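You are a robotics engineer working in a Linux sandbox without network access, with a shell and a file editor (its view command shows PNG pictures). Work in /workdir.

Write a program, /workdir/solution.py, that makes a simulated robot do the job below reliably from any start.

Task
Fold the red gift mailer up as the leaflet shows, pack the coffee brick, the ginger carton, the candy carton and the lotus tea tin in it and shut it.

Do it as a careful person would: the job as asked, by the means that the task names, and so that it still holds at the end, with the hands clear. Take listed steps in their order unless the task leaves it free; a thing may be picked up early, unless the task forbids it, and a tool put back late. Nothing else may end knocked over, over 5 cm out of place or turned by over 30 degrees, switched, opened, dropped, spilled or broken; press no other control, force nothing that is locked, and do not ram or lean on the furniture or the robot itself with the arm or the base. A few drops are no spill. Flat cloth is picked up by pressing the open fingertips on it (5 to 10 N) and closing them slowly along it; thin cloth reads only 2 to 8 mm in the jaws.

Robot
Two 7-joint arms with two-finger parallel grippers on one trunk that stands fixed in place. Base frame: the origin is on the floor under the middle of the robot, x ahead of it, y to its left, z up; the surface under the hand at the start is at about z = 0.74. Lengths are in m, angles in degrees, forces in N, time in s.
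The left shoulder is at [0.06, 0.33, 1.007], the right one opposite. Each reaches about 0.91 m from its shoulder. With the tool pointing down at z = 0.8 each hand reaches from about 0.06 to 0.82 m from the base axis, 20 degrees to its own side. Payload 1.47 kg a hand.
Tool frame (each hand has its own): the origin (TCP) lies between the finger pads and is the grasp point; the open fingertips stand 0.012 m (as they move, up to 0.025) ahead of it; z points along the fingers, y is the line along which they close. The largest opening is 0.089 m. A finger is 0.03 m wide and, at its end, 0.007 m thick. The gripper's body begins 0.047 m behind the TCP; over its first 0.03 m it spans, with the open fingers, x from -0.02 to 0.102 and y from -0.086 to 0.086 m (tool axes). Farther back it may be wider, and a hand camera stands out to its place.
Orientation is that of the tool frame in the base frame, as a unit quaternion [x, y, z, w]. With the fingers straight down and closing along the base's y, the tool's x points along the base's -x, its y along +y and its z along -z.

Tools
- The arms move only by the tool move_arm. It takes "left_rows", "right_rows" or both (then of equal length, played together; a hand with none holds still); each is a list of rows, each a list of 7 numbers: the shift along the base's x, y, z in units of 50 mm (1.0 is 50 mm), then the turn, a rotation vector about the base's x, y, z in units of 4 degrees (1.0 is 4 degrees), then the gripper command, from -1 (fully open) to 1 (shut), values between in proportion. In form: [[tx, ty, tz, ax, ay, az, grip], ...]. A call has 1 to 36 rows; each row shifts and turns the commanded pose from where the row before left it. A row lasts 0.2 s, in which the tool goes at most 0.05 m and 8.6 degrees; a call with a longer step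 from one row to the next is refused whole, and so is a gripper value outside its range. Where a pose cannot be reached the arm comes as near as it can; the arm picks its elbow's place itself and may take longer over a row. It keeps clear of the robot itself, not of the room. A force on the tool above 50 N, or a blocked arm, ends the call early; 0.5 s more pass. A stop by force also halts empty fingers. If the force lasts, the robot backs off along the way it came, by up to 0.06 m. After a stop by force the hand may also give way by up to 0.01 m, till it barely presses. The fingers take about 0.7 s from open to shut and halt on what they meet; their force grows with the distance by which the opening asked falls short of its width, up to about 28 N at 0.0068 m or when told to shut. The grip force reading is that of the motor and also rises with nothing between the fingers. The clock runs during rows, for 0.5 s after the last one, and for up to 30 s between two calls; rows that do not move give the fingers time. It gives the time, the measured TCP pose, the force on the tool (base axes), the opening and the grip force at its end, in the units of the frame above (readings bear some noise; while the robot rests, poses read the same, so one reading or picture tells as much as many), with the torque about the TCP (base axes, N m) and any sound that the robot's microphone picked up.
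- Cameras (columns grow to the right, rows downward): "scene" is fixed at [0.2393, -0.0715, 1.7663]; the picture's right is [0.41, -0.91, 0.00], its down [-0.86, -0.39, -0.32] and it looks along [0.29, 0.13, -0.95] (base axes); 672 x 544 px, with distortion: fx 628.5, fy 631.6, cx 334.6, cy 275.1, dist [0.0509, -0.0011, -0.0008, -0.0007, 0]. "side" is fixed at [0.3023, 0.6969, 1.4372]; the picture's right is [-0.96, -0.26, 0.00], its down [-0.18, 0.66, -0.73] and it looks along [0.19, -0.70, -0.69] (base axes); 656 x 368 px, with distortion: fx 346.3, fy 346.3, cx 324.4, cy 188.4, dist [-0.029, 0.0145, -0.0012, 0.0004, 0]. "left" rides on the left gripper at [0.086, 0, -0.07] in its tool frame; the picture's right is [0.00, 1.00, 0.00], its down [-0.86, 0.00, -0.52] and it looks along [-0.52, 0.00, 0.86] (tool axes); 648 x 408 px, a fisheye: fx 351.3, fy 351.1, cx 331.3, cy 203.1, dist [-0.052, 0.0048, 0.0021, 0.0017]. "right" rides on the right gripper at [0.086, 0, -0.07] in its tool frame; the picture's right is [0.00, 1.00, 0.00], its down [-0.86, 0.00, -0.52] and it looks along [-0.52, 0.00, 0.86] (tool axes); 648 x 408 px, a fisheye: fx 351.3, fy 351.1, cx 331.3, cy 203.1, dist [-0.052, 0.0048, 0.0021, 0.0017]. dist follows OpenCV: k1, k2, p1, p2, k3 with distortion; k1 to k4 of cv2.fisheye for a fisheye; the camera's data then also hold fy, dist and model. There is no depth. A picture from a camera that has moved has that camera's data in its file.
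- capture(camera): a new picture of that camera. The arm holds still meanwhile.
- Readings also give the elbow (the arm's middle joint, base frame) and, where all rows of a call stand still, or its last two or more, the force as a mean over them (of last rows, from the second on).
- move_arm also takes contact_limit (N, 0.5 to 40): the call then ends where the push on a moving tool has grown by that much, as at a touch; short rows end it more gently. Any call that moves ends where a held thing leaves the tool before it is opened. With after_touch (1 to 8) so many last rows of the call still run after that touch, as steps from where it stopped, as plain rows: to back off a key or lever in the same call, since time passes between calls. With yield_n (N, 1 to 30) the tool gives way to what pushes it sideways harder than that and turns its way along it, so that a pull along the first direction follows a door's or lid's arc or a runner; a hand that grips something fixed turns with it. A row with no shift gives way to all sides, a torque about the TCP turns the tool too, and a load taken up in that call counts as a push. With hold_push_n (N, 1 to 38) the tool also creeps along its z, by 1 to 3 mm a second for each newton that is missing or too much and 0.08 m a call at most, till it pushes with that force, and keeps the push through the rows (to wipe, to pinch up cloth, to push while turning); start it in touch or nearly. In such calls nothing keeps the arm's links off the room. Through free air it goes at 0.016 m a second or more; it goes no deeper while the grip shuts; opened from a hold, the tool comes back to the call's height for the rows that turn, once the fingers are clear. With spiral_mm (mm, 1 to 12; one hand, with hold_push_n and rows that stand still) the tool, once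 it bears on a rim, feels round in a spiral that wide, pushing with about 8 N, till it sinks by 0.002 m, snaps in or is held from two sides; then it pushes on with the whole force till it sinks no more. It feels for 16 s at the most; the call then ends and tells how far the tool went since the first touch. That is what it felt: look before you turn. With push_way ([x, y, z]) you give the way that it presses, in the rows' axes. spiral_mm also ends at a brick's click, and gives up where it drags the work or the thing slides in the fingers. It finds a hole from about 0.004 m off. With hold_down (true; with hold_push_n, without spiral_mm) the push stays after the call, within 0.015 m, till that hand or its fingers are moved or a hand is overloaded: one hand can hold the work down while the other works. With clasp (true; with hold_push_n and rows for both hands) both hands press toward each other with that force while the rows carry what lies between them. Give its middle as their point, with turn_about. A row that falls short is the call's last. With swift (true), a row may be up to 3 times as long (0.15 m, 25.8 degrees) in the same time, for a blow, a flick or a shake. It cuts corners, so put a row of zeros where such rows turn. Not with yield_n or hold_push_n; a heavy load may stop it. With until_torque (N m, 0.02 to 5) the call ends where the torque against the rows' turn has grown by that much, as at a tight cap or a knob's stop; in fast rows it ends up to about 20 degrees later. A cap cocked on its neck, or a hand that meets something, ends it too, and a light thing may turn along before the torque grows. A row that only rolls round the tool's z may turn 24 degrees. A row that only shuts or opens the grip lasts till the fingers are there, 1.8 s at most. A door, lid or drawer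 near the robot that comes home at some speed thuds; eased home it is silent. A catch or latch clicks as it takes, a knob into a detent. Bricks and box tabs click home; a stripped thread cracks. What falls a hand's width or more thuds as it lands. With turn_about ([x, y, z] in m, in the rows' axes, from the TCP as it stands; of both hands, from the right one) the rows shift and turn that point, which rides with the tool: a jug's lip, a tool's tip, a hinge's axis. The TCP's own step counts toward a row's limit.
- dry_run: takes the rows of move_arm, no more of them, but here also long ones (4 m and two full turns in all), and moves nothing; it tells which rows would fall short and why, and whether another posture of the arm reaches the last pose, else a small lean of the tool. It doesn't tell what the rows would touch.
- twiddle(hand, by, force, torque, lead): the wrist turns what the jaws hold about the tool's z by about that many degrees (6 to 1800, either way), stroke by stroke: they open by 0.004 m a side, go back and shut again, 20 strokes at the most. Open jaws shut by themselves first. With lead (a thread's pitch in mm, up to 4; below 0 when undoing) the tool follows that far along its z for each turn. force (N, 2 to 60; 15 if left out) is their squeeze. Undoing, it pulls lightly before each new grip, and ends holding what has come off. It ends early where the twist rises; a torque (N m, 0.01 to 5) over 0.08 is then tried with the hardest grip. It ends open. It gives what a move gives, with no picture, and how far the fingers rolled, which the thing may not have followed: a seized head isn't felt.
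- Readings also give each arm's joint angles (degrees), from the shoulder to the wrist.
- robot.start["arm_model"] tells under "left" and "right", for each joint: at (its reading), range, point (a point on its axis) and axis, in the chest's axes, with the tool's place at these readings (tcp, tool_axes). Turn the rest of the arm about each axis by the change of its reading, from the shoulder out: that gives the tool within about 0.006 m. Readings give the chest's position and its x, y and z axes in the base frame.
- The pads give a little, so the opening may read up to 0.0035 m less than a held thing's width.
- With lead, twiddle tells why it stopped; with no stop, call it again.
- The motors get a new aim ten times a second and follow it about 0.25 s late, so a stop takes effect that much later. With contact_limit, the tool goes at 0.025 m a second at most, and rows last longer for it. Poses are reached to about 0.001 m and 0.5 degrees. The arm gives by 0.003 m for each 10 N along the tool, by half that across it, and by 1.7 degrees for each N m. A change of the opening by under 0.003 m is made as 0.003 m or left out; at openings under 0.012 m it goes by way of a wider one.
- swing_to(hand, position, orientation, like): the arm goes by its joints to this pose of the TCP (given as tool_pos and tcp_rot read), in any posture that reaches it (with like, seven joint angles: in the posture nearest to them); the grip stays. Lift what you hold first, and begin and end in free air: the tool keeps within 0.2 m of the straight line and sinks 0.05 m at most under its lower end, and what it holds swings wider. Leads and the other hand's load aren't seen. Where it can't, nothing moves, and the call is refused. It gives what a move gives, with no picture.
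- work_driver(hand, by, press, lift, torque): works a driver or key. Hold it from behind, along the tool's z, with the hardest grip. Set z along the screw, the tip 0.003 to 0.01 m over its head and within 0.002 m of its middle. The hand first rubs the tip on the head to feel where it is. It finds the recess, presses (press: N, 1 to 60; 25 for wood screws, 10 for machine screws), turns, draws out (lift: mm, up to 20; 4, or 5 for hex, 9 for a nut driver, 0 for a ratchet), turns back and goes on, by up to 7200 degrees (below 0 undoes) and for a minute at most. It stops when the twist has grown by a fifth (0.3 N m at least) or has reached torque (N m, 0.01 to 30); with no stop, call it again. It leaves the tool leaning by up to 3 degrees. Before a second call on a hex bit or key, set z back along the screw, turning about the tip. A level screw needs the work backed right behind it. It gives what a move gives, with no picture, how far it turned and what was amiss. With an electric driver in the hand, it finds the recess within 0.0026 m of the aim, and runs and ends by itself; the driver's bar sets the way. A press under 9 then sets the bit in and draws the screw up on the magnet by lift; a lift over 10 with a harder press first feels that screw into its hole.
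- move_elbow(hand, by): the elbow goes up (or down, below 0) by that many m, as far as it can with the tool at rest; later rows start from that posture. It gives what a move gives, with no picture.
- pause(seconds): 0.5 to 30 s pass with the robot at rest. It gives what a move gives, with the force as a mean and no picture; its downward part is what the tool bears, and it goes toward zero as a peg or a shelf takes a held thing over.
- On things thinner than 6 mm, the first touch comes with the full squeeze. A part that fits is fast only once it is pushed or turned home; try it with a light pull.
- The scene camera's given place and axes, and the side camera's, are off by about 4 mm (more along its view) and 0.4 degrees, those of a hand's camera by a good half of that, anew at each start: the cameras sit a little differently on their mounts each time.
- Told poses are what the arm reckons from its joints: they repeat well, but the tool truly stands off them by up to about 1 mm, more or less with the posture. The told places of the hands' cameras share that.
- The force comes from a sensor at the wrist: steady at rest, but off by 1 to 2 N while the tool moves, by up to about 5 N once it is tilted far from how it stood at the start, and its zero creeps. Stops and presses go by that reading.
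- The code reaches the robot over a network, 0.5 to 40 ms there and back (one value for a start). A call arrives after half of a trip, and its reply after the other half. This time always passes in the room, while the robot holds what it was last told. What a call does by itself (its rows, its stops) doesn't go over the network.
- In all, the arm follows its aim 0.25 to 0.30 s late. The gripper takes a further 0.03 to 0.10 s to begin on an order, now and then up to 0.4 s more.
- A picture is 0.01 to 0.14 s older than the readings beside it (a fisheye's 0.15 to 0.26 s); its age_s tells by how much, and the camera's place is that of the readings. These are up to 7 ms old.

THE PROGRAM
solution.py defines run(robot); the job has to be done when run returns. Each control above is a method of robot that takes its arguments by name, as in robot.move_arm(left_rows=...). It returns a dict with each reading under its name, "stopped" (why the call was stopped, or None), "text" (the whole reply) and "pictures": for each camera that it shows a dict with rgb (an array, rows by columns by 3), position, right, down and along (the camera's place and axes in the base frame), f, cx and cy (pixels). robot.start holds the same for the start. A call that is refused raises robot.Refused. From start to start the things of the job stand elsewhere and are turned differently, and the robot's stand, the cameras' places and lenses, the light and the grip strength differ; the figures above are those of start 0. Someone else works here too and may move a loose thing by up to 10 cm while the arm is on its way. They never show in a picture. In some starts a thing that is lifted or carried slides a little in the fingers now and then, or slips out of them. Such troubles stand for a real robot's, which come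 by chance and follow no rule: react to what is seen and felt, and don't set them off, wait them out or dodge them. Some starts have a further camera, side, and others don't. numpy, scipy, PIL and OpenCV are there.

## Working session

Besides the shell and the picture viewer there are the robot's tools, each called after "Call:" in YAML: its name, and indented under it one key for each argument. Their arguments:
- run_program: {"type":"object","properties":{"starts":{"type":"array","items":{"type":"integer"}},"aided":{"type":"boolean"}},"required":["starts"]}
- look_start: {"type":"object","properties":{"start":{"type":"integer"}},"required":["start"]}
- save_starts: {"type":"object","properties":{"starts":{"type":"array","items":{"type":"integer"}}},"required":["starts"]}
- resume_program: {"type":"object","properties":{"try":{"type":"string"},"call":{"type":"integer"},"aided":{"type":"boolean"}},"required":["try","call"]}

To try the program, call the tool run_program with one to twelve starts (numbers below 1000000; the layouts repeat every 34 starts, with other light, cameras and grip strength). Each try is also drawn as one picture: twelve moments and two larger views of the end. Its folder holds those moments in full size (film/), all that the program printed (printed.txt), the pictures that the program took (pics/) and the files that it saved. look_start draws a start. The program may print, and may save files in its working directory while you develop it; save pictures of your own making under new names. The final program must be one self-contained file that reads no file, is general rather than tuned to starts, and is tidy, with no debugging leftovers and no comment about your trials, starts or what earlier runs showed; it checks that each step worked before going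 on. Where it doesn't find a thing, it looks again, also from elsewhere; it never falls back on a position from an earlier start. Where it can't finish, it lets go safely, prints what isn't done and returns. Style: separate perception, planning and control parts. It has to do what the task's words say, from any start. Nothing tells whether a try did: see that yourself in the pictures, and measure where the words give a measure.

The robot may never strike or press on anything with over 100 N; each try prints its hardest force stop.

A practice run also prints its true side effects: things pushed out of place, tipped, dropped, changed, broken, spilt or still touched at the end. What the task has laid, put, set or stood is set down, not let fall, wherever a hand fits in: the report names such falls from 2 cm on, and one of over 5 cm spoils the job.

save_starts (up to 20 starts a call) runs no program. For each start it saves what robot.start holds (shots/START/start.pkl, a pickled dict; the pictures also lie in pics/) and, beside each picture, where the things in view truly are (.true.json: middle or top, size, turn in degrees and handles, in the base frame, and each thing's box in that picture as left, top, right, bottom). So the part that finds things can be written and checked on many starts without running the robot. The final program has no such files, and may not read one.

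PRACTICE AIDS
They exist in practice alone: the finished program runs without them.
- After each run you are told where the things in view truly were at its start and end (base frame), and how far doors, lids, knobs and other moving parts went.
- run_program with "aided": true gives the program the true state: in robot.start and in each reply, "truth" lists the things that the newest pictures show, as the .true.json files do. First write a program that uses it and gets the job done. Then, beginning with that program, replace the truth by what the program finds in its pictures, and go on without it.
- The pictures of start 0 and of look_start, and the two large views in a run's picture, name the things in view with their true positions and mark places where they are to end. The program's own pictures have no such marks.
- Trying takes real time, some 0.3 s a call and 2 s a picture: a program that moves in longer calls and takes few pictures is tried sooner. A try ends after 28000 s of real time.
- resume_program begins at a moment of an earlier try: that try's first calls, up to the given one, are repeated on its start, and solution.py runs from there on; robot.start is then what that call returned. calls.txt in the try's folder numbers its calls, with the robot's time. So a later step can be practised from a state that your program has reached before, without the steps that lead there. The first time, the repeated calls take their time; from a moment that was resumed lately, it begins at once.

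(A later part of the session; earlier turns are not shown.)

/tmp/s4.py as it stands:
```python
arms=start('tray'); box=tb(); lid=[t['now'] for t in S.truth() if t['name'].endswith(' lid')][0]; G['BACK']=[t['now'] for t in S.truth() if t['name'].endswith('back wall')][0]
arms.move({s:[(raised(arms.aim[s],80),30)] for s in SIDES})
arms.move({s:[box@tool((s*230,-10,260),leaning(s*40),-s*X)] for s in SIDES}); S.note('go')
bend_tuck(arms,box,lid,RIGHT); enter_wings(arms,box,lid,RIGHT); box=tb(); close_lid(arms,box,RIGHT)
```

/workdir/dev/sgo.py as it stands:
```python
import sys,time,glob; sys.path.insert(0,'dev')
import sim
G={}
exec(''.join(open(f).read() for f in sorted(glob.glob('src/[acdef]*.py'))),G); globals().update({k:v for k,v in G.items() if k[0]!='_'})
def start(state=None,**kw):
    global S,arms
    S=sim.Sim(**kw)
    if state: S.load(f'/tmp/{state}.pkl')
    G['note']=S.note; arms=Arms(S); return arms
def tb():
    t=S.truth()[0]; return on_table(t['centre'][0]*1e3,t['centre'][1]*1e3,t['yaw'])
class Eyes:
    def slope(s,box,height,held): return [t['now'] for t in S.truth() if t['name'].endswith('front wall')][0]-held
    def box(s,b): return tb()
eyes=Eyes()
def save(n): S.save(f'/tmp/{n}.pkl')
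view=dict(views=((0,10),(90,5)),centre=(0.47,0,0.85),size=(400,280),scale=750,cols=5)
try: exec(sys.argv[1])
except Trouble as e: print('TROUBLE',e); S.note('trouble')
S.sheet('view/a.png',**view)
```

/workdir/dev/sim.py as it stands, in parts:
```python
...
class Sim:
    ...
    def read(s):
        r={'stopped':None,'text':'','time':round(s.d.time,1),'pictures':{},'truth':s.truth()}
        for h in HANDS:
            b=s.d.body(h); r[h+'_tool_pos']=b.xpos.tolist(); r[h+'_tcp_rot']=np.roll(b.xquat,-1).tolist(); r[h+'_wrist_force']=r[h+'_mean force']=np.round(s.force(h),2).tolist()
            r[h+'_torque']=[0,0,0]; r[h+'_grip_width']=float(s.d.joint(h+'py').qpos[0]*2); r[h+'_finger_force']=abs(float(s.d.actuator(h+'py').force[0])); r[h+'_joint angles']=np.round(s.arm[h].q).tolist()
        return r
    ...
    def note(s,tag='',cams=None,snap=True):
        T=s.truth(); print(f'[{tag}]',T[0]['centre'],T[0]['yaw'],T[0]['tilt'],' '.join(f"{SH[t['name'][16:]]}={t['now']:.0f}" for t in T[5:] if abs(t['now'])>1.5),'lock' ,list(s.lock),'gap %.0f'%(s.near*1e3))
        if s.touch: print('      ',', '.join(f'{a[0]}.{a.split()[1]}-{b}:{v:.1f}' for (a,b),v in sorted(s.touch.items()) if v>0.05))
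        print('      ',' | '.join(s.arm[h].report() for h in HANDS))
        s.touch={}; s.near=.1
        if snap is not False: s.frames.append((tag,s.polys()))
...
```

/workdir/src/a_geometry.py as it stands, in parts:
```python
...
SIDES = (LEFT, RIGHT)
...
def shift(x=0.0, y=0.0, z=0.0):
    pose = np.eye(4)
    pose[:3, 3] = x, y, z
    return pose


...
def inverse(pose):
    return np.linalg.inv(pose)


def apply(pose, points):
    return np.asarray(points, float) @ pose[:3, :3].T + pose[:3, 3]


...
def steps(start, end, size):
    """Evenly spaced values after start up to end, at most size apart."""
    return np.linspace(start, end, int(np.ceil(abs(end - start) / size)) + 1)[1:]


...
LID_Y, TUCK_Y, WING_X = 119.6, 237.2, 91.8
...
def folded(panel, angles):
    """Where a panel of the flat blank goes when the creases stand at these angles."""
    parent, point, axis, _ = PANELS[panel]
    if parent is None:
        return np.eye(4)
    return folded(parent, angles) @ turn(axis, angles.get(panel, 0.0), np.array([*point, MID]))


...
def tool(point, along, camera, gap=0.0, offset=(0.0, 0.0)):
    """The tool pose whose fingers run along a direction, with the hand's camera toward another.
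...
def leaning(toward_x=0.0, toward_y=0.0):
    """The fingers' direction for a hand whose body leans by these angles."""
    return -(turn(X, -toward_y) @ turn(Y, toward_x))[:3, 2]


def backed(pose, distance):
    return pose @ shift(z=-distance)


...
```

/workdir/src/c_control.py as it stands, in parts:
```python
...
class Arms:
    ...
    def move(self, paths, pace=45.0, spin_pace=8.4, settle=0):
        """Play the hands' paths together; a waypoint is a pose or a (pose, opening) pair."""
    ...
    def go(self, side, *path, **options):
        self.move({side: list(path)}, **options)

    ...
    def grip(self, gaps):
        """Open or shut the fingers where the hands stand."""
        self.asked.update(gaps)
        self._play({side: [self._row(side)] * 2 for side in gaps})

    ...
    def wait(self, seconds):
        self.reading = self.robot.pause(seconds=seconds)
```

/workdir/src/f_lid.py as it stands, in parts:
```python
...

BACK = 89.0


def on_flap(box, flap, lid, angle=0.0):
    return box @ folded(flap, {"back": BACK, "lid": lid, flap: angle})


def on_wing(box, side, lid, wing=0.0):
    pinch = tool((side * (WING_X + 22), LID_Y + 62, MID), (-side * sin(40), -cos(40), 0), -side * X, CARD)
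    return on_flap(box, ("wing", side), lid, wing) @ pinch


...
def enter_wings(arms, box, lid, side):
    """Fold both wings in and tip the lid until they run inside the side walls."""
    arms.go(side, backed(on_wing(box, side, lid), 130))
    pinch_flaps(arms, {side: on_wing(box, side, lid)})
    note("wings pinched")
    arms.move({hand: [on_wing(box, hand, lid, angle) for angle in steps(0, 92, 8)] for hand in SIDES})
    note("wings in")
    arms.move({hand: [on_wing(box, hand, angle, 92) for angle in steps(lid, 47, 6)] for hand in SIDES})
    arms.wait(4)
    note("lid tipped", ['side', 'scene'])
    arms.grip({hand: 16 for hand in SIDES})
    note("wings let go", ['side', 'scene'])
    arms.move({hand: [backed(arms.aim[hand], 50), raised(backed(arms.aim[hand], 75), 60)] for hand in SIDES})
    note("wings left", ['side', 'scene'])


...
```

View /workdir/view/a.png

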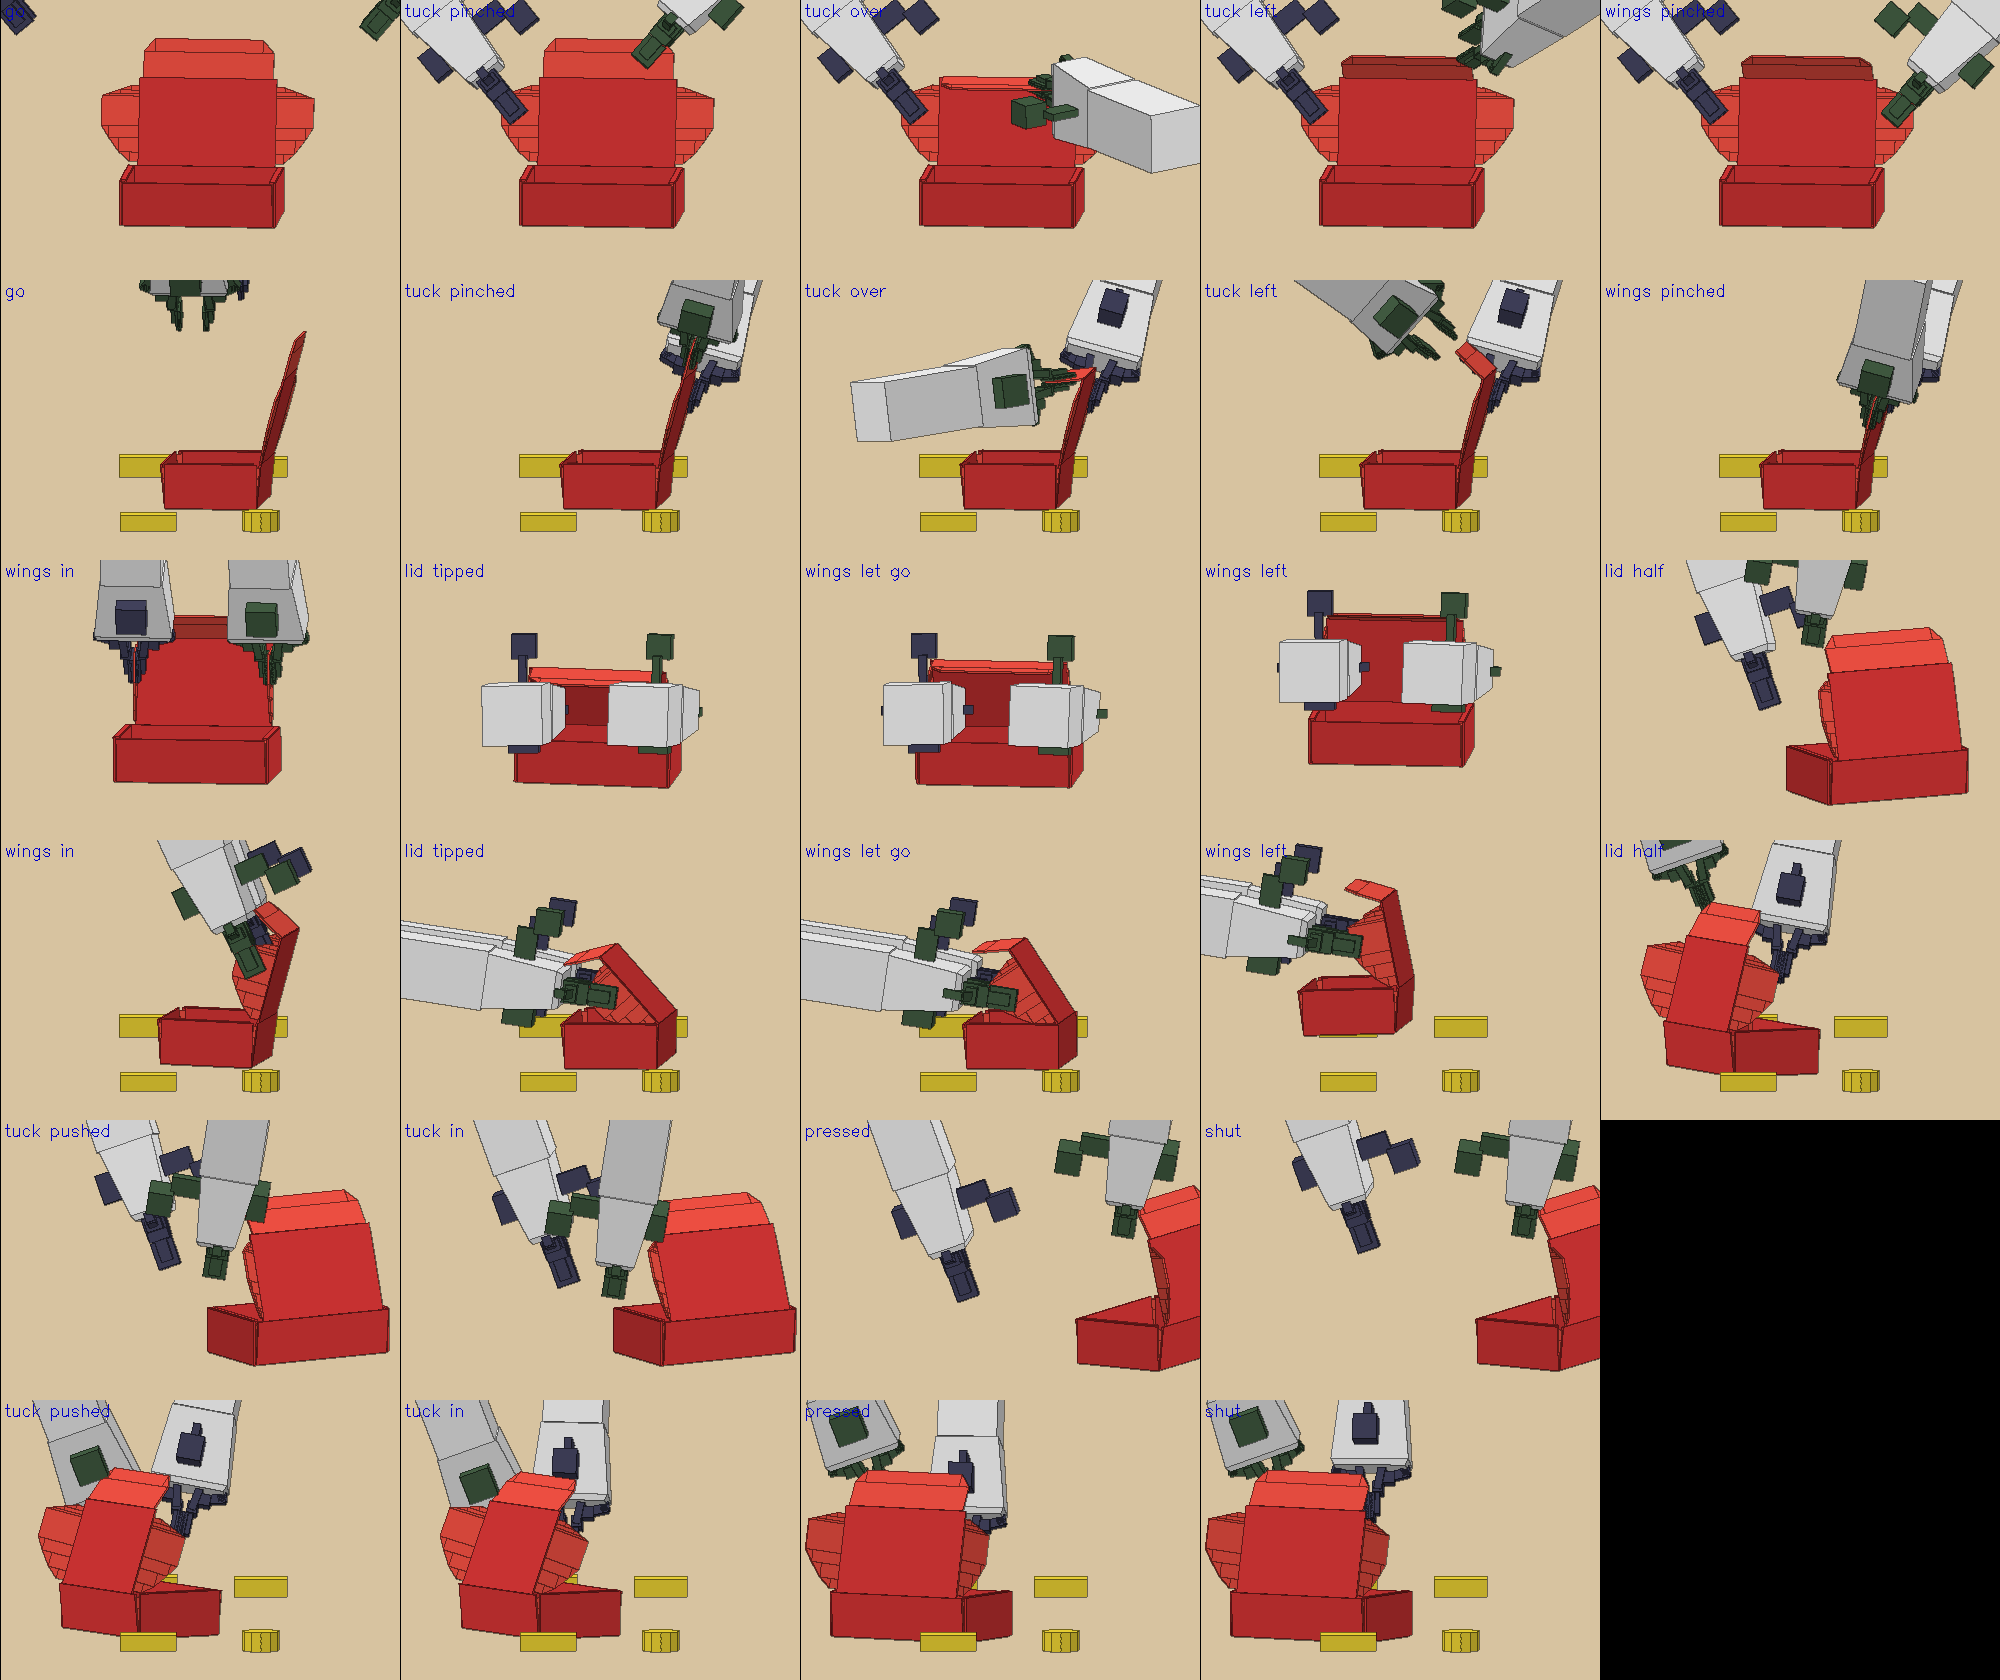

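```bash
cd /workdir; python - <<'EOF'
s=open('src/f_lid.py').read()
a=s.index("    arms.move({hand: [on_wing(box, hand, angle, 92)")
s=s[:a]+'''    arms.move({hand: [on_wing(box, hand, angle, 92) for angle in steps(lid, TIPPED, 6)] for hand in SIDES})
    note("lid tipped", ['side', 'scene'])


def close_lid(arms, box, side):
    """One hand leaves its wing to press the lid down; then the other steers the tuck flap in behind the front wall."""
    def presser(lid, clear=0.0):
        spot = apply(on_flap(box, "lid", lid), (side * 45, LID_Y + 60, -clear))
        lean = leaning(side * 15, np.interp(lid, (40, 80), (8, 0)))
        return box @ tool(apply(inverse(box), spot), lean, Y, 0, (-15, 0)), 0

    def guide(lid, tuck, along=38.0):
        spot = apply(folded("tuck", {"back": BACK, "lid": lid, "tuck": tuck}), (other * 35, TUCK_Y + along, 0))
        return box @ tool(spot + (0, -6, 0), leaning(other * 10, -25), side * X, 0), 0

    def moved(pose, *by):
        return shift(*box[:3, :3] @ by) @ pose

    def leave_wing(hand):
        arms.grip({hand: 24})
        clear = backed(arms.aim[hand], 55)
        return clear, moved(clear, hand * 70, 0, 30)

    other = -side
    above = presser(TIPPED, 30)[0]
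    arms.go(side, *leave_wing(side), (moved(above, side * 130, -30, 70), 0), moved(above, 0, 0, 30), above)
    note("presser ready", ['side', 'scene'])
    arms.go(side, presser(TIPPED, 6), presser(TIPPED + 2), pace=10)
    note("presser on", ['side', 'scene'])
    above = guide(52, 45)[0]
    arms.go(other, *leave_wing(other), (moved(above, other * 90, -30, 40), 0), moved(above, 0, 0, 20))
    arms.go(side, *(presser(angle) for angle in steps(TIPPED + 2, 54, 3)))
    note("lid half", ['side', 'scene'])
    arms.go(other, *(guide(52, angle) for angle in steps(40, 112, 8)), pace=20)
    note("tuck pushed", ['side', 'scene'])
    arms.move({side: [presser(angle) for angle in (58, 62, 66, 70, 74, 78)],
               other: [guide(*place) for place in ((56, 112), (60, 111), (64, 110), (67, 109, 35), (70, 106, 30), (73, 103, 24))]})
    note("tuck in", ['side', 'scene'])
    arms.go(other, moved(arms.aim[other], 0, -25, 5), moved(arms.aim[other], other * 150, -25, 90))
    arms.go(side, *(presser(angle) for angle in steps(78, 96, 3)))
    note("pressed", ['side', 'scene'])
    arms.wait(4)
    arms.go(side, presser(90, 60))
    note("shut", ['side', 'scene'])
'''
s=s.replace("BACK = 89.0","BACK = 89.0\nTIPPED = 44.0")
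open('src/f_lid.py','w').write(s)
EOF
sed -i 's/; box=tb(); close_lid/; close_lid/' /tmp/s4.py
python dev/sgo.py "$(cat /tmp/s4.py)" | sed -E 's/ (Ro|Rt|Ri|Lo|Lt|Li|rf|lf|rb|lb)=(8[89]|9[01])//g' | grep -v '^       L' | cut -c1-220 | tail -18
```

```text
[tuck left] [0.4919, -0.0009, 0.7413] -95.5 0 F=84 B=84 L=-9 T=62 lock ['right', 'left'] gap 100
       l.padm-lw:28.1, l.padp-lw:28.0, r.padm-T:28.1, r.padp-T:28.3
[wings pinched] [0.4918, -0.0008, 0.7413] -95.5 0 F=84 B=84 L=-9 T=62 lock ['right', 'left'] gap 100
       l.padm-lw:28.1, l.padp-lw:27.9, r.padm-rw:28.0, r.padp-rw:28.0
[wings in] [0.4903, 0.0051, 0.7444] -97.6 2 F=84 B=84 L=-7 T=62 rw=90 lw=94 lock ['right', 'left'] gap 75
       l.padm-lw:28.0, l.padp-lw:28.4, r.padm-rw:28.0, r.padp-rw:28.5
[lid tipped] [0.4963, 0.0046, 0.7428] -97.3 1 F=84 B=89 L=40 T=62 rw=90 lw=94 lock ['right', 'left'] gap 69
       l.padm-lw:28.2, l.padp-lw:28.2, r.padm-rw:28.0, r.padp-rw:28.4
[presser ready] [0.5037, 0.002, 0.7424] -95.3 1 F=84 B=92 L=36 T=62 rw=84 lw=92 lock ['right', 'left'] gap 59
       l.padm-lw:28.8, l.padp-lw:28.1, r.padm-rw:27.7, r.padp-rw:28.3
[presser on] [0.5037, 0.002, 0.7424] -95.3 1 F=84 B=92 L=36 T=62 rw=84 lw=92 lock ['right', 'left'] gap 100
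       l.padm-lw:28.2, l.padp-lw:27.8
[lid half] [0.4974, -0.0329, 0.7413] -89.1 0 F=84 B=84 L=17 T=62 rw=48 lw=51 lock ['right', 'left'] gap 100
       l.padm-lw:28.2, l.padp-lw:27.8
[tuck pushed] [0.4974, -0.0329, 0.7413] -89.1 0 F=84 B=84 L=17 T=62 rw=48 lw=51 lock ['right', 'left'] gap 99
[tuck in] [0.4974, -0.0329, 0.7413] -89.1 0 F=84 B=84 L=17 T=62 rw=48 lw=51 lock ['right', 'left'] gap 100
[pressed] [0.4974, -0.0329, 0.7413] -89.1 0 F=84 B=84 L=17 T=62 rw=48 lw=51 lock ['right', 'left'] gap 100
[shut] [0.4974, -0.0329, 0.7413] -89.1 0 F=84 B=84 L=17 T=62 rw=48 lw=51 lock ['right', 'left'] gap 100
```

```bash
cd /workdir; ls; ls src dev; wc -l src/*.py dev/*.py; cat src/a_geometry.py
```

```text
__pycache__
dev
pics
runs
shots
solution.py
src
start0
view
dev:
arm.py
blank.npy
crop.py
e1.py
e2.py
e3.py
e4.py
e5.py
geo.py
go.py
lib0.py
m1.py
m2.py
mk.sh
real.py
sgo.py
sim.py
summ.py
t1.py

src:
a_geometry.py
c_control.py
d_fold.py
e_pack.py
f_lid.py
  174 src/a_geometry.py
  135 src/c_control.py
  270 src/d_fold.py
   57 src/e_pack.py
   95 src/f_lid.py
   24 dev/arm.py
    8 dev/crop.py
   28 dev/e1.py
   36 dev/e2.py
   22 dev/e3.py
   24 dev/e4.py
   19 dev/e5.py
   29 dev/geo.py
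    7 dev/go.py
  119 dev/lib0.py
    9 dev/m1.py
   30 dev/m2.py
   50 dev/real.py
   20 dev/sgo.py
  217 dev/sim.py
    9 dev/summ.py
    7 dev/t1.py
 1389 total
"""Fold the red gift mailer, pack the four goods in it and shut it.

Lengths are in mm and angles in degrees; poses are 4 x 4 matrices in the base frame.
"""
import cv2
import numpy as np
from scipy import ndimage
from scipy.spatial.transform import Rotation

# ======================================================================================
# Geometry
# ======================================================================================

X, Y, Z = np.eye(3)
TABLE = 740.0
LEFT, RIGHT = -1, 1
SIDES = (LEFT, RIGHT)
NAME = {LEFT: "left", RIGHT: "right"}


class Trouble(Exception):
    """A step did not work."""


def sin(angle):
    return np.sin(np.radians(angle))


def cos(angle):
    return np.cos(np.radians(angle))


def wrap(angle, period=360.0):
    return (angle + period / 2) % period - period / 2


def unit(vector):
    vector = np.asarray(vector, float)
    return vector / np.linalg.norm(vector)


def shift(x=0.0, y=0.0, z=0.0):
    pose = np.eye(4)
    pose[:3, 3] = x, y, z
    return pose


def turn(axis, angle, through=(0, 0, 0)):
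    pose = np.eye(4)
    pose[:3, :3] = cv2.Rodrigues(unit(axis) * np.radians(angle))[0]
    pose[:3, 3] = through - pose[:3, :3] @ through
    return pose


def inverse(pose):
    return np.linalg.inv(pose)


def apply(pose, points):
    return np.asarray(points, float) @ pose[:3, :3].T + pose[:3, 3]


def on_table(x, y, yaw):
    return shift(x, y, TABLE) @ turn(Z, yaw)


def yaw_of(pose):
    return np.degrees(np.arctan2(pose[1, 0], pose[0, 0]))


def rotation_between(start, end):
    return np.degrees(Rotation.from_matrix(end[:3, :3] @ start[:3, :3].T).as_rotvec())


def blend(start, end, share):
    pose = np.eye(4)
    pose[:3, :3] = Rotation.from_rotvec(np.radians(rotation_between(start, end)) * share).as_matrix() @ start[:3, :3]
    pose[:3, 3] = start[:3, 3] + share * (end[:3, 3] - start[:3, 3])
    return pose


def steps(start, end, size):
    """Evenly spaced values after start up to end, at most size apart."""
    return np.linspace(start, end, int(np.ceil(abs(end - start) / size)) + 1)[1:]


# The mailer's frame lies on the table under the middle of its floor, with y toward the lid.
CARD = 2.7
MID = CARD / 2
WALL_Y, WALL_HEIGHT = 60.5, 59.1
EAR_X, EAR_LENGTH = 100.0, 56.5
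SIDE_X, STRIP, INNER_HEIGHT = 103.3, 6.8, 57.3
LID_Y, TUCK_Y, WING_X = 119.6, 237.2, 91.8
CHAIN_END = SIDE_X + WALL_HEIGHT + STRIP + INNER_HEIGHT


def _panels():
    """Each panel's parent, a point on its crease, the crease's axis and its flat outline."""
    def band(x0, x1, y0, y1):
        return [(x0, y0), (x1, y0), (x1, y1), (x0, y1)]

    ear = [(100, 64), (154, 64), (156.5, 66), (156.5, 101), (131, 114.5), (100, 117)]
    wing = [(91.8, 122), (103, 124), (118, 137), (132, 156), (142, 172), (142, 212), (91.8, 230)]
    tuck = [(87, TUCK_Y), (87, 269), (82, 283), (67, 289.5)]
    top = SIDE_X + WALL_HEIGHT
    inner = [(top + STRIP, -57.5), (CHAIN_END, -54.5), (CHAIN_END, 54.5), (top + STRIP, 57.5)]
    panels = {
        "floor": (None, None, None, band(-SIDE_X, SIDE_X, -WALL_Y, WALL_Y)),
        "front": ("floor", (0, -WALL_Y), -X, band(-EAR_X, EAR_X, -119, -WALL_Y)),
        "back": ("floor", (0, WALL_Y), X, band(-EAR_X, EAR_X, WALL_Y, LID_Y)),
        "lid": ("back", (0, LID_Y), X, band(-WING_X, WING_X, LID_Y, TUCK_Y)),
        "tuck": ("lid", (0, TUCK_Y), X, tuck + [(-x, y) for x, y in tuck[::-1]]),
    }
    for side in SIDES:
        for name, parent, x, outline in (
                ("outer", "floor", SIDE_X, band(SIDE_X, top, -61.5, 61.5)),
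                ("strip", ("outer", side), top, band(top, top + STRIP, -57.5, 57.5)),
                ("inner", ("strip", side), top + STRIP, inner),
                ("front ear", "front", EAR_X, [(x, -y) for x, y in ear]),
                ("back ear", "back", EAR_X, ear),
                ("wing", "lid", WING_X, wing)):
            panels[name, side] = (parent, (side * x, 0), -side * Y, [(side * u, v) for u, v in outline])
    return panels


PANELS = _panels()


def folded(panel, angles):
    """Where a panel of the flat blank goes when the creases stand at these angles."""
    parent, point, axis, _ = PANELS[panel]
    if parent is None:
        return np.eye(4)
    return folded(parent, angles) @ turn(axis, angles.get(panel, 0.0), np.array([*point, MID]))


GOODS = {
    "coffee brick": (78.0, 48.0, 26.0),
    "ginger carton": (70.0, 44.0, 24.0),
    "candy carton": (74.0, 40.0, 22.0),
    "lotus tea tin": (50.0, 50.0, 26.0),
}

FULL_GAP = 88.8


def finger_reach(gap):
    """How far the fingertips stand ahead of the TCP at this opening."""
    return np.sqrt(55.0 ** 2 - (gap / 2 - 9) ** 2) - 29.65


def tool(point, along, camera, gap=0.0, offset=(0.0, 0.0)):
    """The tool pose whose fingers run along a direction, with the hand's camera toward another.

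    The given point is where the fingertips' middle goes, or the spot at an offset from it.
    """
    z = unit(along)
    x = unit(np.asarray(camera, float) - z * np.dot(camera, z))
    pose = shift(*point)
    pose[:3, :3] = np.stack([x, np.cross(z, x), z], axis=1)
    return pose @ shift(-offset[0], -offset[1], -finger_reach(gap))


def leaning(toward_x=0.0, toward_y=0.0):
    """The fingers' direction for a hand whose body leans by these angles."""
    return -(turn(X, -toward_y) @ turn(Y, toward_x))[:3, 2]


def backed(pose, distance):
    return pose @ shift(z=-distance)


def raised(pose, height):
    return shift(z=height) @ pose
```

```bash
cd /workdir; cat src/c_control.py; cat src/f_lid.py; cat dev/real.py; cat dev/mk.sh; cat /tmp/s4.py
```

```text
# ======================================================================================
# Control
# ======================================================================================

class Arms:
    """Moves the hands through tool poses and keeps track of what they were told."""

    def __init__(self, robot):
        self.robot = robot
        self.reading = robot.start
        self.aim = {side: self.pose(side) for side in SIDES}
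        self.asked = {side: self.gap(side) if self.gap(side) > 11 else 0.0 for side in SIDES}

    def pose(self, side):
        pose = shift(*np.multiply(self.reading[NAME[side] + "_tool_pos"], 1000))
        pose[:3, :3] = Rotation.from_quat(self.reading[NAME[side] + "_tcp_rot"]).as_matrix()
        return pose

    def gap(self, side):
        return 1000 * self.reading[NAME[side] + "_grip_width"]

    def force(self, side):
        steady = self.reading.get(NAME[side] + "_mean force")
        return np.array(self.reading[NAME[side] + "_wrist_force"] if steady is None else steady)

    def _row(self, side, move=(0, 0, 0), spin=(0, 0, 0)):
        grip = np.clip(1 - 2 * self.asked[side] / FULL_GAP, -1, 1)
        return [*(float(v) / 50 for v in move), *(float(v) / 4 for v in spin), float(grip)]

    def _play(self, rows, **options):
        self.reading = self.robot.move_arm(**{NAME[side] + "_rows": rows[side] for side in rows}, **options)
        return self.reading["stopped"]

    def _rows(self, paths, pace, spin_pace, settle):
        """Rows for all hands, and for each row the number of the waypoint that it leads to."""
        rows, leads = {side: [] for side in paths}, []
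        for index in range(max(map(len, paths.values()))):
            legs, count = {}, 1
            for side, path in paths.items():
                goal = path[min(index, len(path) - 1)]
                goal, self.asked[side] = goal if isinstance(goal, tuple) else (goal, self.asked[side])
                legs[side] = goal[:3, 3] - self.aim[side][:3, 3], rotation_between(self.aim[side], goal)
                count = max(count, np.linalg.norm(legs[side][0]) / pace, np.linalg.norm(legs[side][1]) / spin_pace)
                self.aim[side] = goal
            count = int(np.ceil(count - 1e-6))
            leads += [index] * count
            for side, (move, spin) in legs.items():
                rows[side] += [self._row(side, move / count, spin / count)] * count
        for side in rows:
            rows[side] += [self._row(side)] * settle
        return rows, leads + leads[-1:] * settle

    def move(self, paths, pace=45.0, spin_pace=8.4, settle=0):
        """Play the hands' paths together; a waypoint is a pose or a (pose, opening) pair."""
        for attempt in range(3):
            rows, leads = self._rows(paths, pace, spin_pace, settle)
            for first in range(0, len(leads), 36):
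                stopped = self._play({side: rows[side][first:first + 36] for side in rows})
                if stopped:
                    break
            else:
                goals = {side: [self.aim[side]] for side in paths}
                try:
                    return self._check_arrival(paths)
                except Trouble:
                    if attempt:
                        raise
                    paths = goals
                    continue
            self.aim.update({side: self.pose(side) for side in paths})
            if "left the tool" not in stopped:
                raise Trouble("a move was stopped: " + stopped)
            paths = {side: self._rest_of(side, path) for side, path in paths.items()}
        raise Trouble("a move was stopped again and again")

    def _rest_of(self, side, path):
        places = [(goal[0] if isinstance(goal, tuple) else goal)[:3, 3] for goal in path]
        return path[int(np.argmin(np.linalg.norm(places - self.aim[side][:3, 3], axis=1))):]

    def _check_arrival(self, sides):
        for side in sides:
            pose = self.pose(side)
            miss = np.linalg.norm(pose[:3, 3] - self.aim[side][:3, 3])
            twist = np.linalg.norm(rotation_between(pose, self.aim[side]))
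            if miss > 4 + 0.8 * np.linalg.norm(self.force(side)) or twist > 4:
                self.aim[side] = pose
                raise Trouble(f"the {NAME[side]} hand fell short of a pose by {miss:.0f} mm and {twist:.0f} degrees")

    def go(self, side, *path, **options):
        self.move({side: list(path)}, **options)

    def feel(self, side, goal, newtons):
        """Go straight toward a pose until the tool meets something; tells whether it did."""
        rows, _ = self._rows({side: [goal]}, 4.0, 8.4, 0)
        stopped = self._play(rows, contact_limit=newtons)
        if stopped:
            self.aim[side] = self.pose(side)
        return bool(stopped)

    def grip(self, gaps):
        """Open or shut the fingers where the hands stand."""
        self.asked.update(gaps)
        self._play({side: [self._row(side)] * 2 for side in gaps})

    def roll(self, side, angle):
        count = int(np.ceil(abs(angle) / 23))
        self._play({side: [self._row(side, spin=self.aim[side][:3, 2] * angle / count)] * count})
        self.aim[side] = self.aim[side] @ turn(Z, angle)

    def press(self, side, newtons, rows=8):
        """Bear down with the fingertips, and keep doing so while the other hand works."""
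        self._play({side: [self._row(side)] * rows}, hold_push_n=newtons, push_way=[0.0, 0.0, -1.0], hold_down=True)
        self.aim[side] = self.pose(side)

    def lift_off(self, side):
        """End a press by rising clear of it."""
        self._play({side: [self._row(side, move=25 * Z)] * 2 + [self._row(side)]})
        self.aim[side] = self.pose(side)

    def swing(self, side, pose, joints):
        """Go to a pose through free air, into the posture nearest to these joint angles."""
        self.reading = self.robot.swing_to(
            hand=NAME[side], position=(pose[:3, 3] / 1000).tolist(),
            orientation=Rotation.from_matrix(pose[:3, :3]).as_quat().tolist(), like=[float(a) for a in joints])
        self.aim[side] = pose
        self._check_arrival([side])

    def relax(self, side):
        """Take the strain out of an arm that bears on something."""
        self.go(side, shift(*(self.pose(side) - self.aim[side])[:3, 3]) @ self.aim[side], settle=1)

    def wait(self, seconds):
        self.reading = self.robot.pause(seconds=seconds)


# ======================================================================================
# Planning: shutting the lid
# ======================================================================================

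BACK = 89.0
TIPPED = 44.0


def on_flap(box, flap, lid, angle=0.0):
    return box @ folded(flap, {"back": BACK, "lid": lid, flap: angle})


def on_wing(box, side, lid, wing=0.0):
    pinch = tool((side * (WING_X + 22), LID_Y + 62, MID), (-side * sin(40), -cos(40), 0), -side * X, CARD)
    return on_flap(box, ("wing", side), lid, wing) @ pinch


def on_tuck(box, side, lid, tuck=0.0):
    pinch = tool((side * 45, TUCK_Y + 22, MID), (-side * sin(40), -cos(40), 0), -side * X, CARD)
    return on_flap(box, "tuck", lid, tuck) @ pinch


def pinch_flaps(arms, grips):
    arms.move({side: [(backed(grip, 65), 40)] for side, grip in grips.items()})
    arms.move({side: [grip] for side, grip in grips.items()}, pace=25)
    arms.grip({side: 0 for side in grips})


def bend_tuck(arms, box, lid, side):
    """Give the tuck flap a lasting bend while the other hand holds the lid by its wing."""
    other = -side
    pinch_flaps(arms, {other: on_wing(box, other, lid)})
    pinch_flaps(arms, {side: on_tuck(box, side, lid)})
    note("tuck pinched")
    arms.go(side, *(on_tuck(box, side, lid, angle) for angle in steps(0, 112, 8)))
    arms.wait(4)
    note("tuck over")
    arms.go(side, *(on_tuck(box, side, lid, angle) for angle in steps(112, 64, 8)))
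    leave(arms, side)
    note("tuck left")


def enter_wings(arms, box, lid, side):
    """Fold both wings in and tip the lid until they run inside the side walls."""
    arms.go(side, backed(on_wing(box, side, lid), 130))
    pinch_flaps(arms, {side: on_wing(box, side, lid)})
    note("wings pinched")
    arms.move({hand: [on_wing(box, hand, lid, angle) for angle in steps(0, 92, 8)] for hand in SIDES})
    note("wings in")
    arms.move({hand: [on_wing(box, hand, angle, 92) for angle in steps(lid, TIPPED, 6)] for hand in SIDES})
    note("lid tipped", ['side', 'scene'])


def close_lid(arms, box, side):
    """One hand leaves its wing to press the lid down; then the other steers the tuck flap in behind the front wall."""
    def presser(lid, clear=0.0):
        spot = apply(on_flap(box, "lid", lid), (side * 45, LID_Y + 60, -clear))
        lean = leaning(side * 15, np.interp(lid, (40, 80), (8, 0)))
        return box @ tool(apply(inverse(box), spot), lean, Y, 0, (-15, 0)), 0

    def guide(lid, tuck, along=38.0):
        spot = apply(folded("tuck", {"back": BACK, "lid": lid, "tuck": tuck}), (other * 35, TUCK_Y + along, 0))
        return box @ tool(spot + (0, -6, 0), leaning(other * 10, -25), side * X, 0), 0

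    def moved(pose, *by):
        return shift(*box[:3, :3] @ by) @ pose

    def leave_wing(hand):
        arms.grip({hand: 24})
        clear = backed(arms.aim[hand], 55)
        return clear, moved(clear, hand * 70, 0, 30)

    other = -side
    above = presser(TIPPED, 30)[0]
    arms.go(side, *leave_wing(side), (moved(above, side * 130, -30, 70), 0), moved(above, 0, 0, 30), above)
    note("presser ready", ['side', 'scene'])
    arms.go(side, presser(TIPPED, 6), presser(TIPPED + 2), pace=10)
    note("presser on", ['side', 'scene'])
    above = guide(52, 45)[0]
    arms.go(other, *leave_wing(other), (moved(above, other * 90, -30, 40), 0), moved(above, 0, 0, 20))
    arms.go(side, *(presser(angle) for angle in steps(TIPPED + 2, 54, 3)))
    note("lid half", ['side', 'scene'])
    arms.go(other, *(guide(52, angle) for angle in steps(40, 112, 8)), pace=20)
    note("tuck pushed", ['side', 'scene'])
    arms.move({side: [presser(angle) for angle in (58, 62, 66, 70, 74, 78)],
               other: [guide(*place) for place in ((56, 112), (60, 111), (64, 110), (67, 109, 35), (70, 106, 30), (73, 103, 24))]})
    note("tuck in", ['side', 'scene'])
    arms.go(other, moved(arms.aim[other], 0, -25, 5), moved(arms.aim[other], other * 150, -25, 90))
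    arms.go(side, *(presser(angle) for angle in steps(78, 96, 3)))
    note("pressed", ['side', 'scene'])
    arms.wait(4)
    arms.go(side, presser(90, 60))
    note("shut", ['side', 'scene'])


np.set_printoptions(precision=1,suppress=True,linewidth=200)
SH={'front wall':'F','back wall':'B','lid':'L','tuck flap':'T','right outer wall':'Ro','right wall top':'Rt','right inner wall':'Ri','left outer wall':'Lo','left wall top':'Lt','left inner wall':'Li','right front ear':'rf','left front ear':'lf','right back ear':'rb','left back ear':'lb','right lid wing':'rw','left lid wing':'lw'}
CAMS=['side']
def truth(cams=None):
    T={}
    for c in cams or CAMS:
        for t in ROBOT.capture(camera=c).get('truth',[]): T[t['name']]=t
    return T
def note(tag,cams=None):
    T=truth(cams); m=T.get('red gift mailer'); r=ARMS.reading
    print(f'[{tag}] t',r['time'],(m['centre'],m['yaw'],m['tilt']) if m else None,' '.join(f"{v}={T['red gift mailer '+k]['now']:.0f}" for k,v in SH.items() if 'red gift mailer '+k in T and abs(T['red gift mailer '+k]['now'])>1.5))
    print('    ',' | '.join(f"{NAME[s][0]} F{ARMS.force(s)} w{ARMS.gap(s):.1f} "+' '.join('%.0f'%a for a in r[NAME[s]+'_joint angles']) for s in SIDES))
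    return T
def tb():
    for c in('scene','side','left','right'):
        t=truth([c]).get('red gift mailer')
        if t: return on_table(t['centre'][0]*1e3,t['centre'][1]*1e3,t['yaw'])
def tg(name):
    for c in('scene','side','left','right'):
        t=truth([c]).get(name)
        if t: return on_table(t['centre'][0]*1e3,t['centre'][1]*1e3,t['yaw'])
class Eyes:
    def slope(s,box,height,held): return note('hang',['side','scene'])['red gift mailer front wall']['now']-held
    def box(s,b): return tb()
eyes=Eyes()
class Spy:
    def __init__(s,r): s.r=r; s.start=r.start; s.Refused=r.Refused
    def __getattr__(s,k):
        f=getattr(s.r,k)
        def g(**kw):
            r=f(**kw); t=r.get('text','')
            if k!='capture':
                odd=[l for l in t.split('\n') if l and not l.startswith(('time','left_','right_','chest','truth','truly')) and 'joints allow' not in l]
                if odd: print('   >>',r.get('time'),' / '.join(odd)[:330])
            return r
        return g
_ca=Arms._check_arrival
def _check(self,sides):
    for s in sides:
        d=self.pose(s)[:3,3]-self.aim[s][:3,3]; f=np.linalg.norm(self.force(s))
        if np.linalg.norm(d)>1.5+0.6*f: print('   miss',NAME[s],self.reading['time'],d,'F %.1f'%f,[l for l in self.reading['text'].split('\n') if 'allow' in l or 'short' in l])
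    _ca(self,sides)
Arms._check_arrival=_check
def run(robot):
    global ROBOT,ARMS
    ROBOT=Spy(robot); ARMS=Arms(ROBOT)
    try: main(ARMS)
    except Trouble as e: print('TROUBLE',e); note('trouble')
#!/bin/sh
cd /workdir; cat src/[acdef]*.py dev/real.py > solution.py; printf 'def main(arms):\n' >> solution.py; sed 's/^/    /' >> solution.py; python -m py_compile solution.py
arms=start('tray'); box=tb(); lid=[t['now'] for t in S.truth() if t['name'].endswith(' lid')][0]; G['BACK']=[t['now'] for t in S.truth() if t['name'].endswith('back wall')][0]
arms.move({s:[(raised(arms.aim[s],80),30)] for s in SIDES})
arms.move({s:[box@tool((s*230,-10,260),leaning(s*40),-s*X)] for s in SIDES}); S.note('go')
bend_tuck(arms,box,lid,RIGHT); enter_wings(arms,box,lid,RIGHT); close_lid(arms,box,RIGHT)
```

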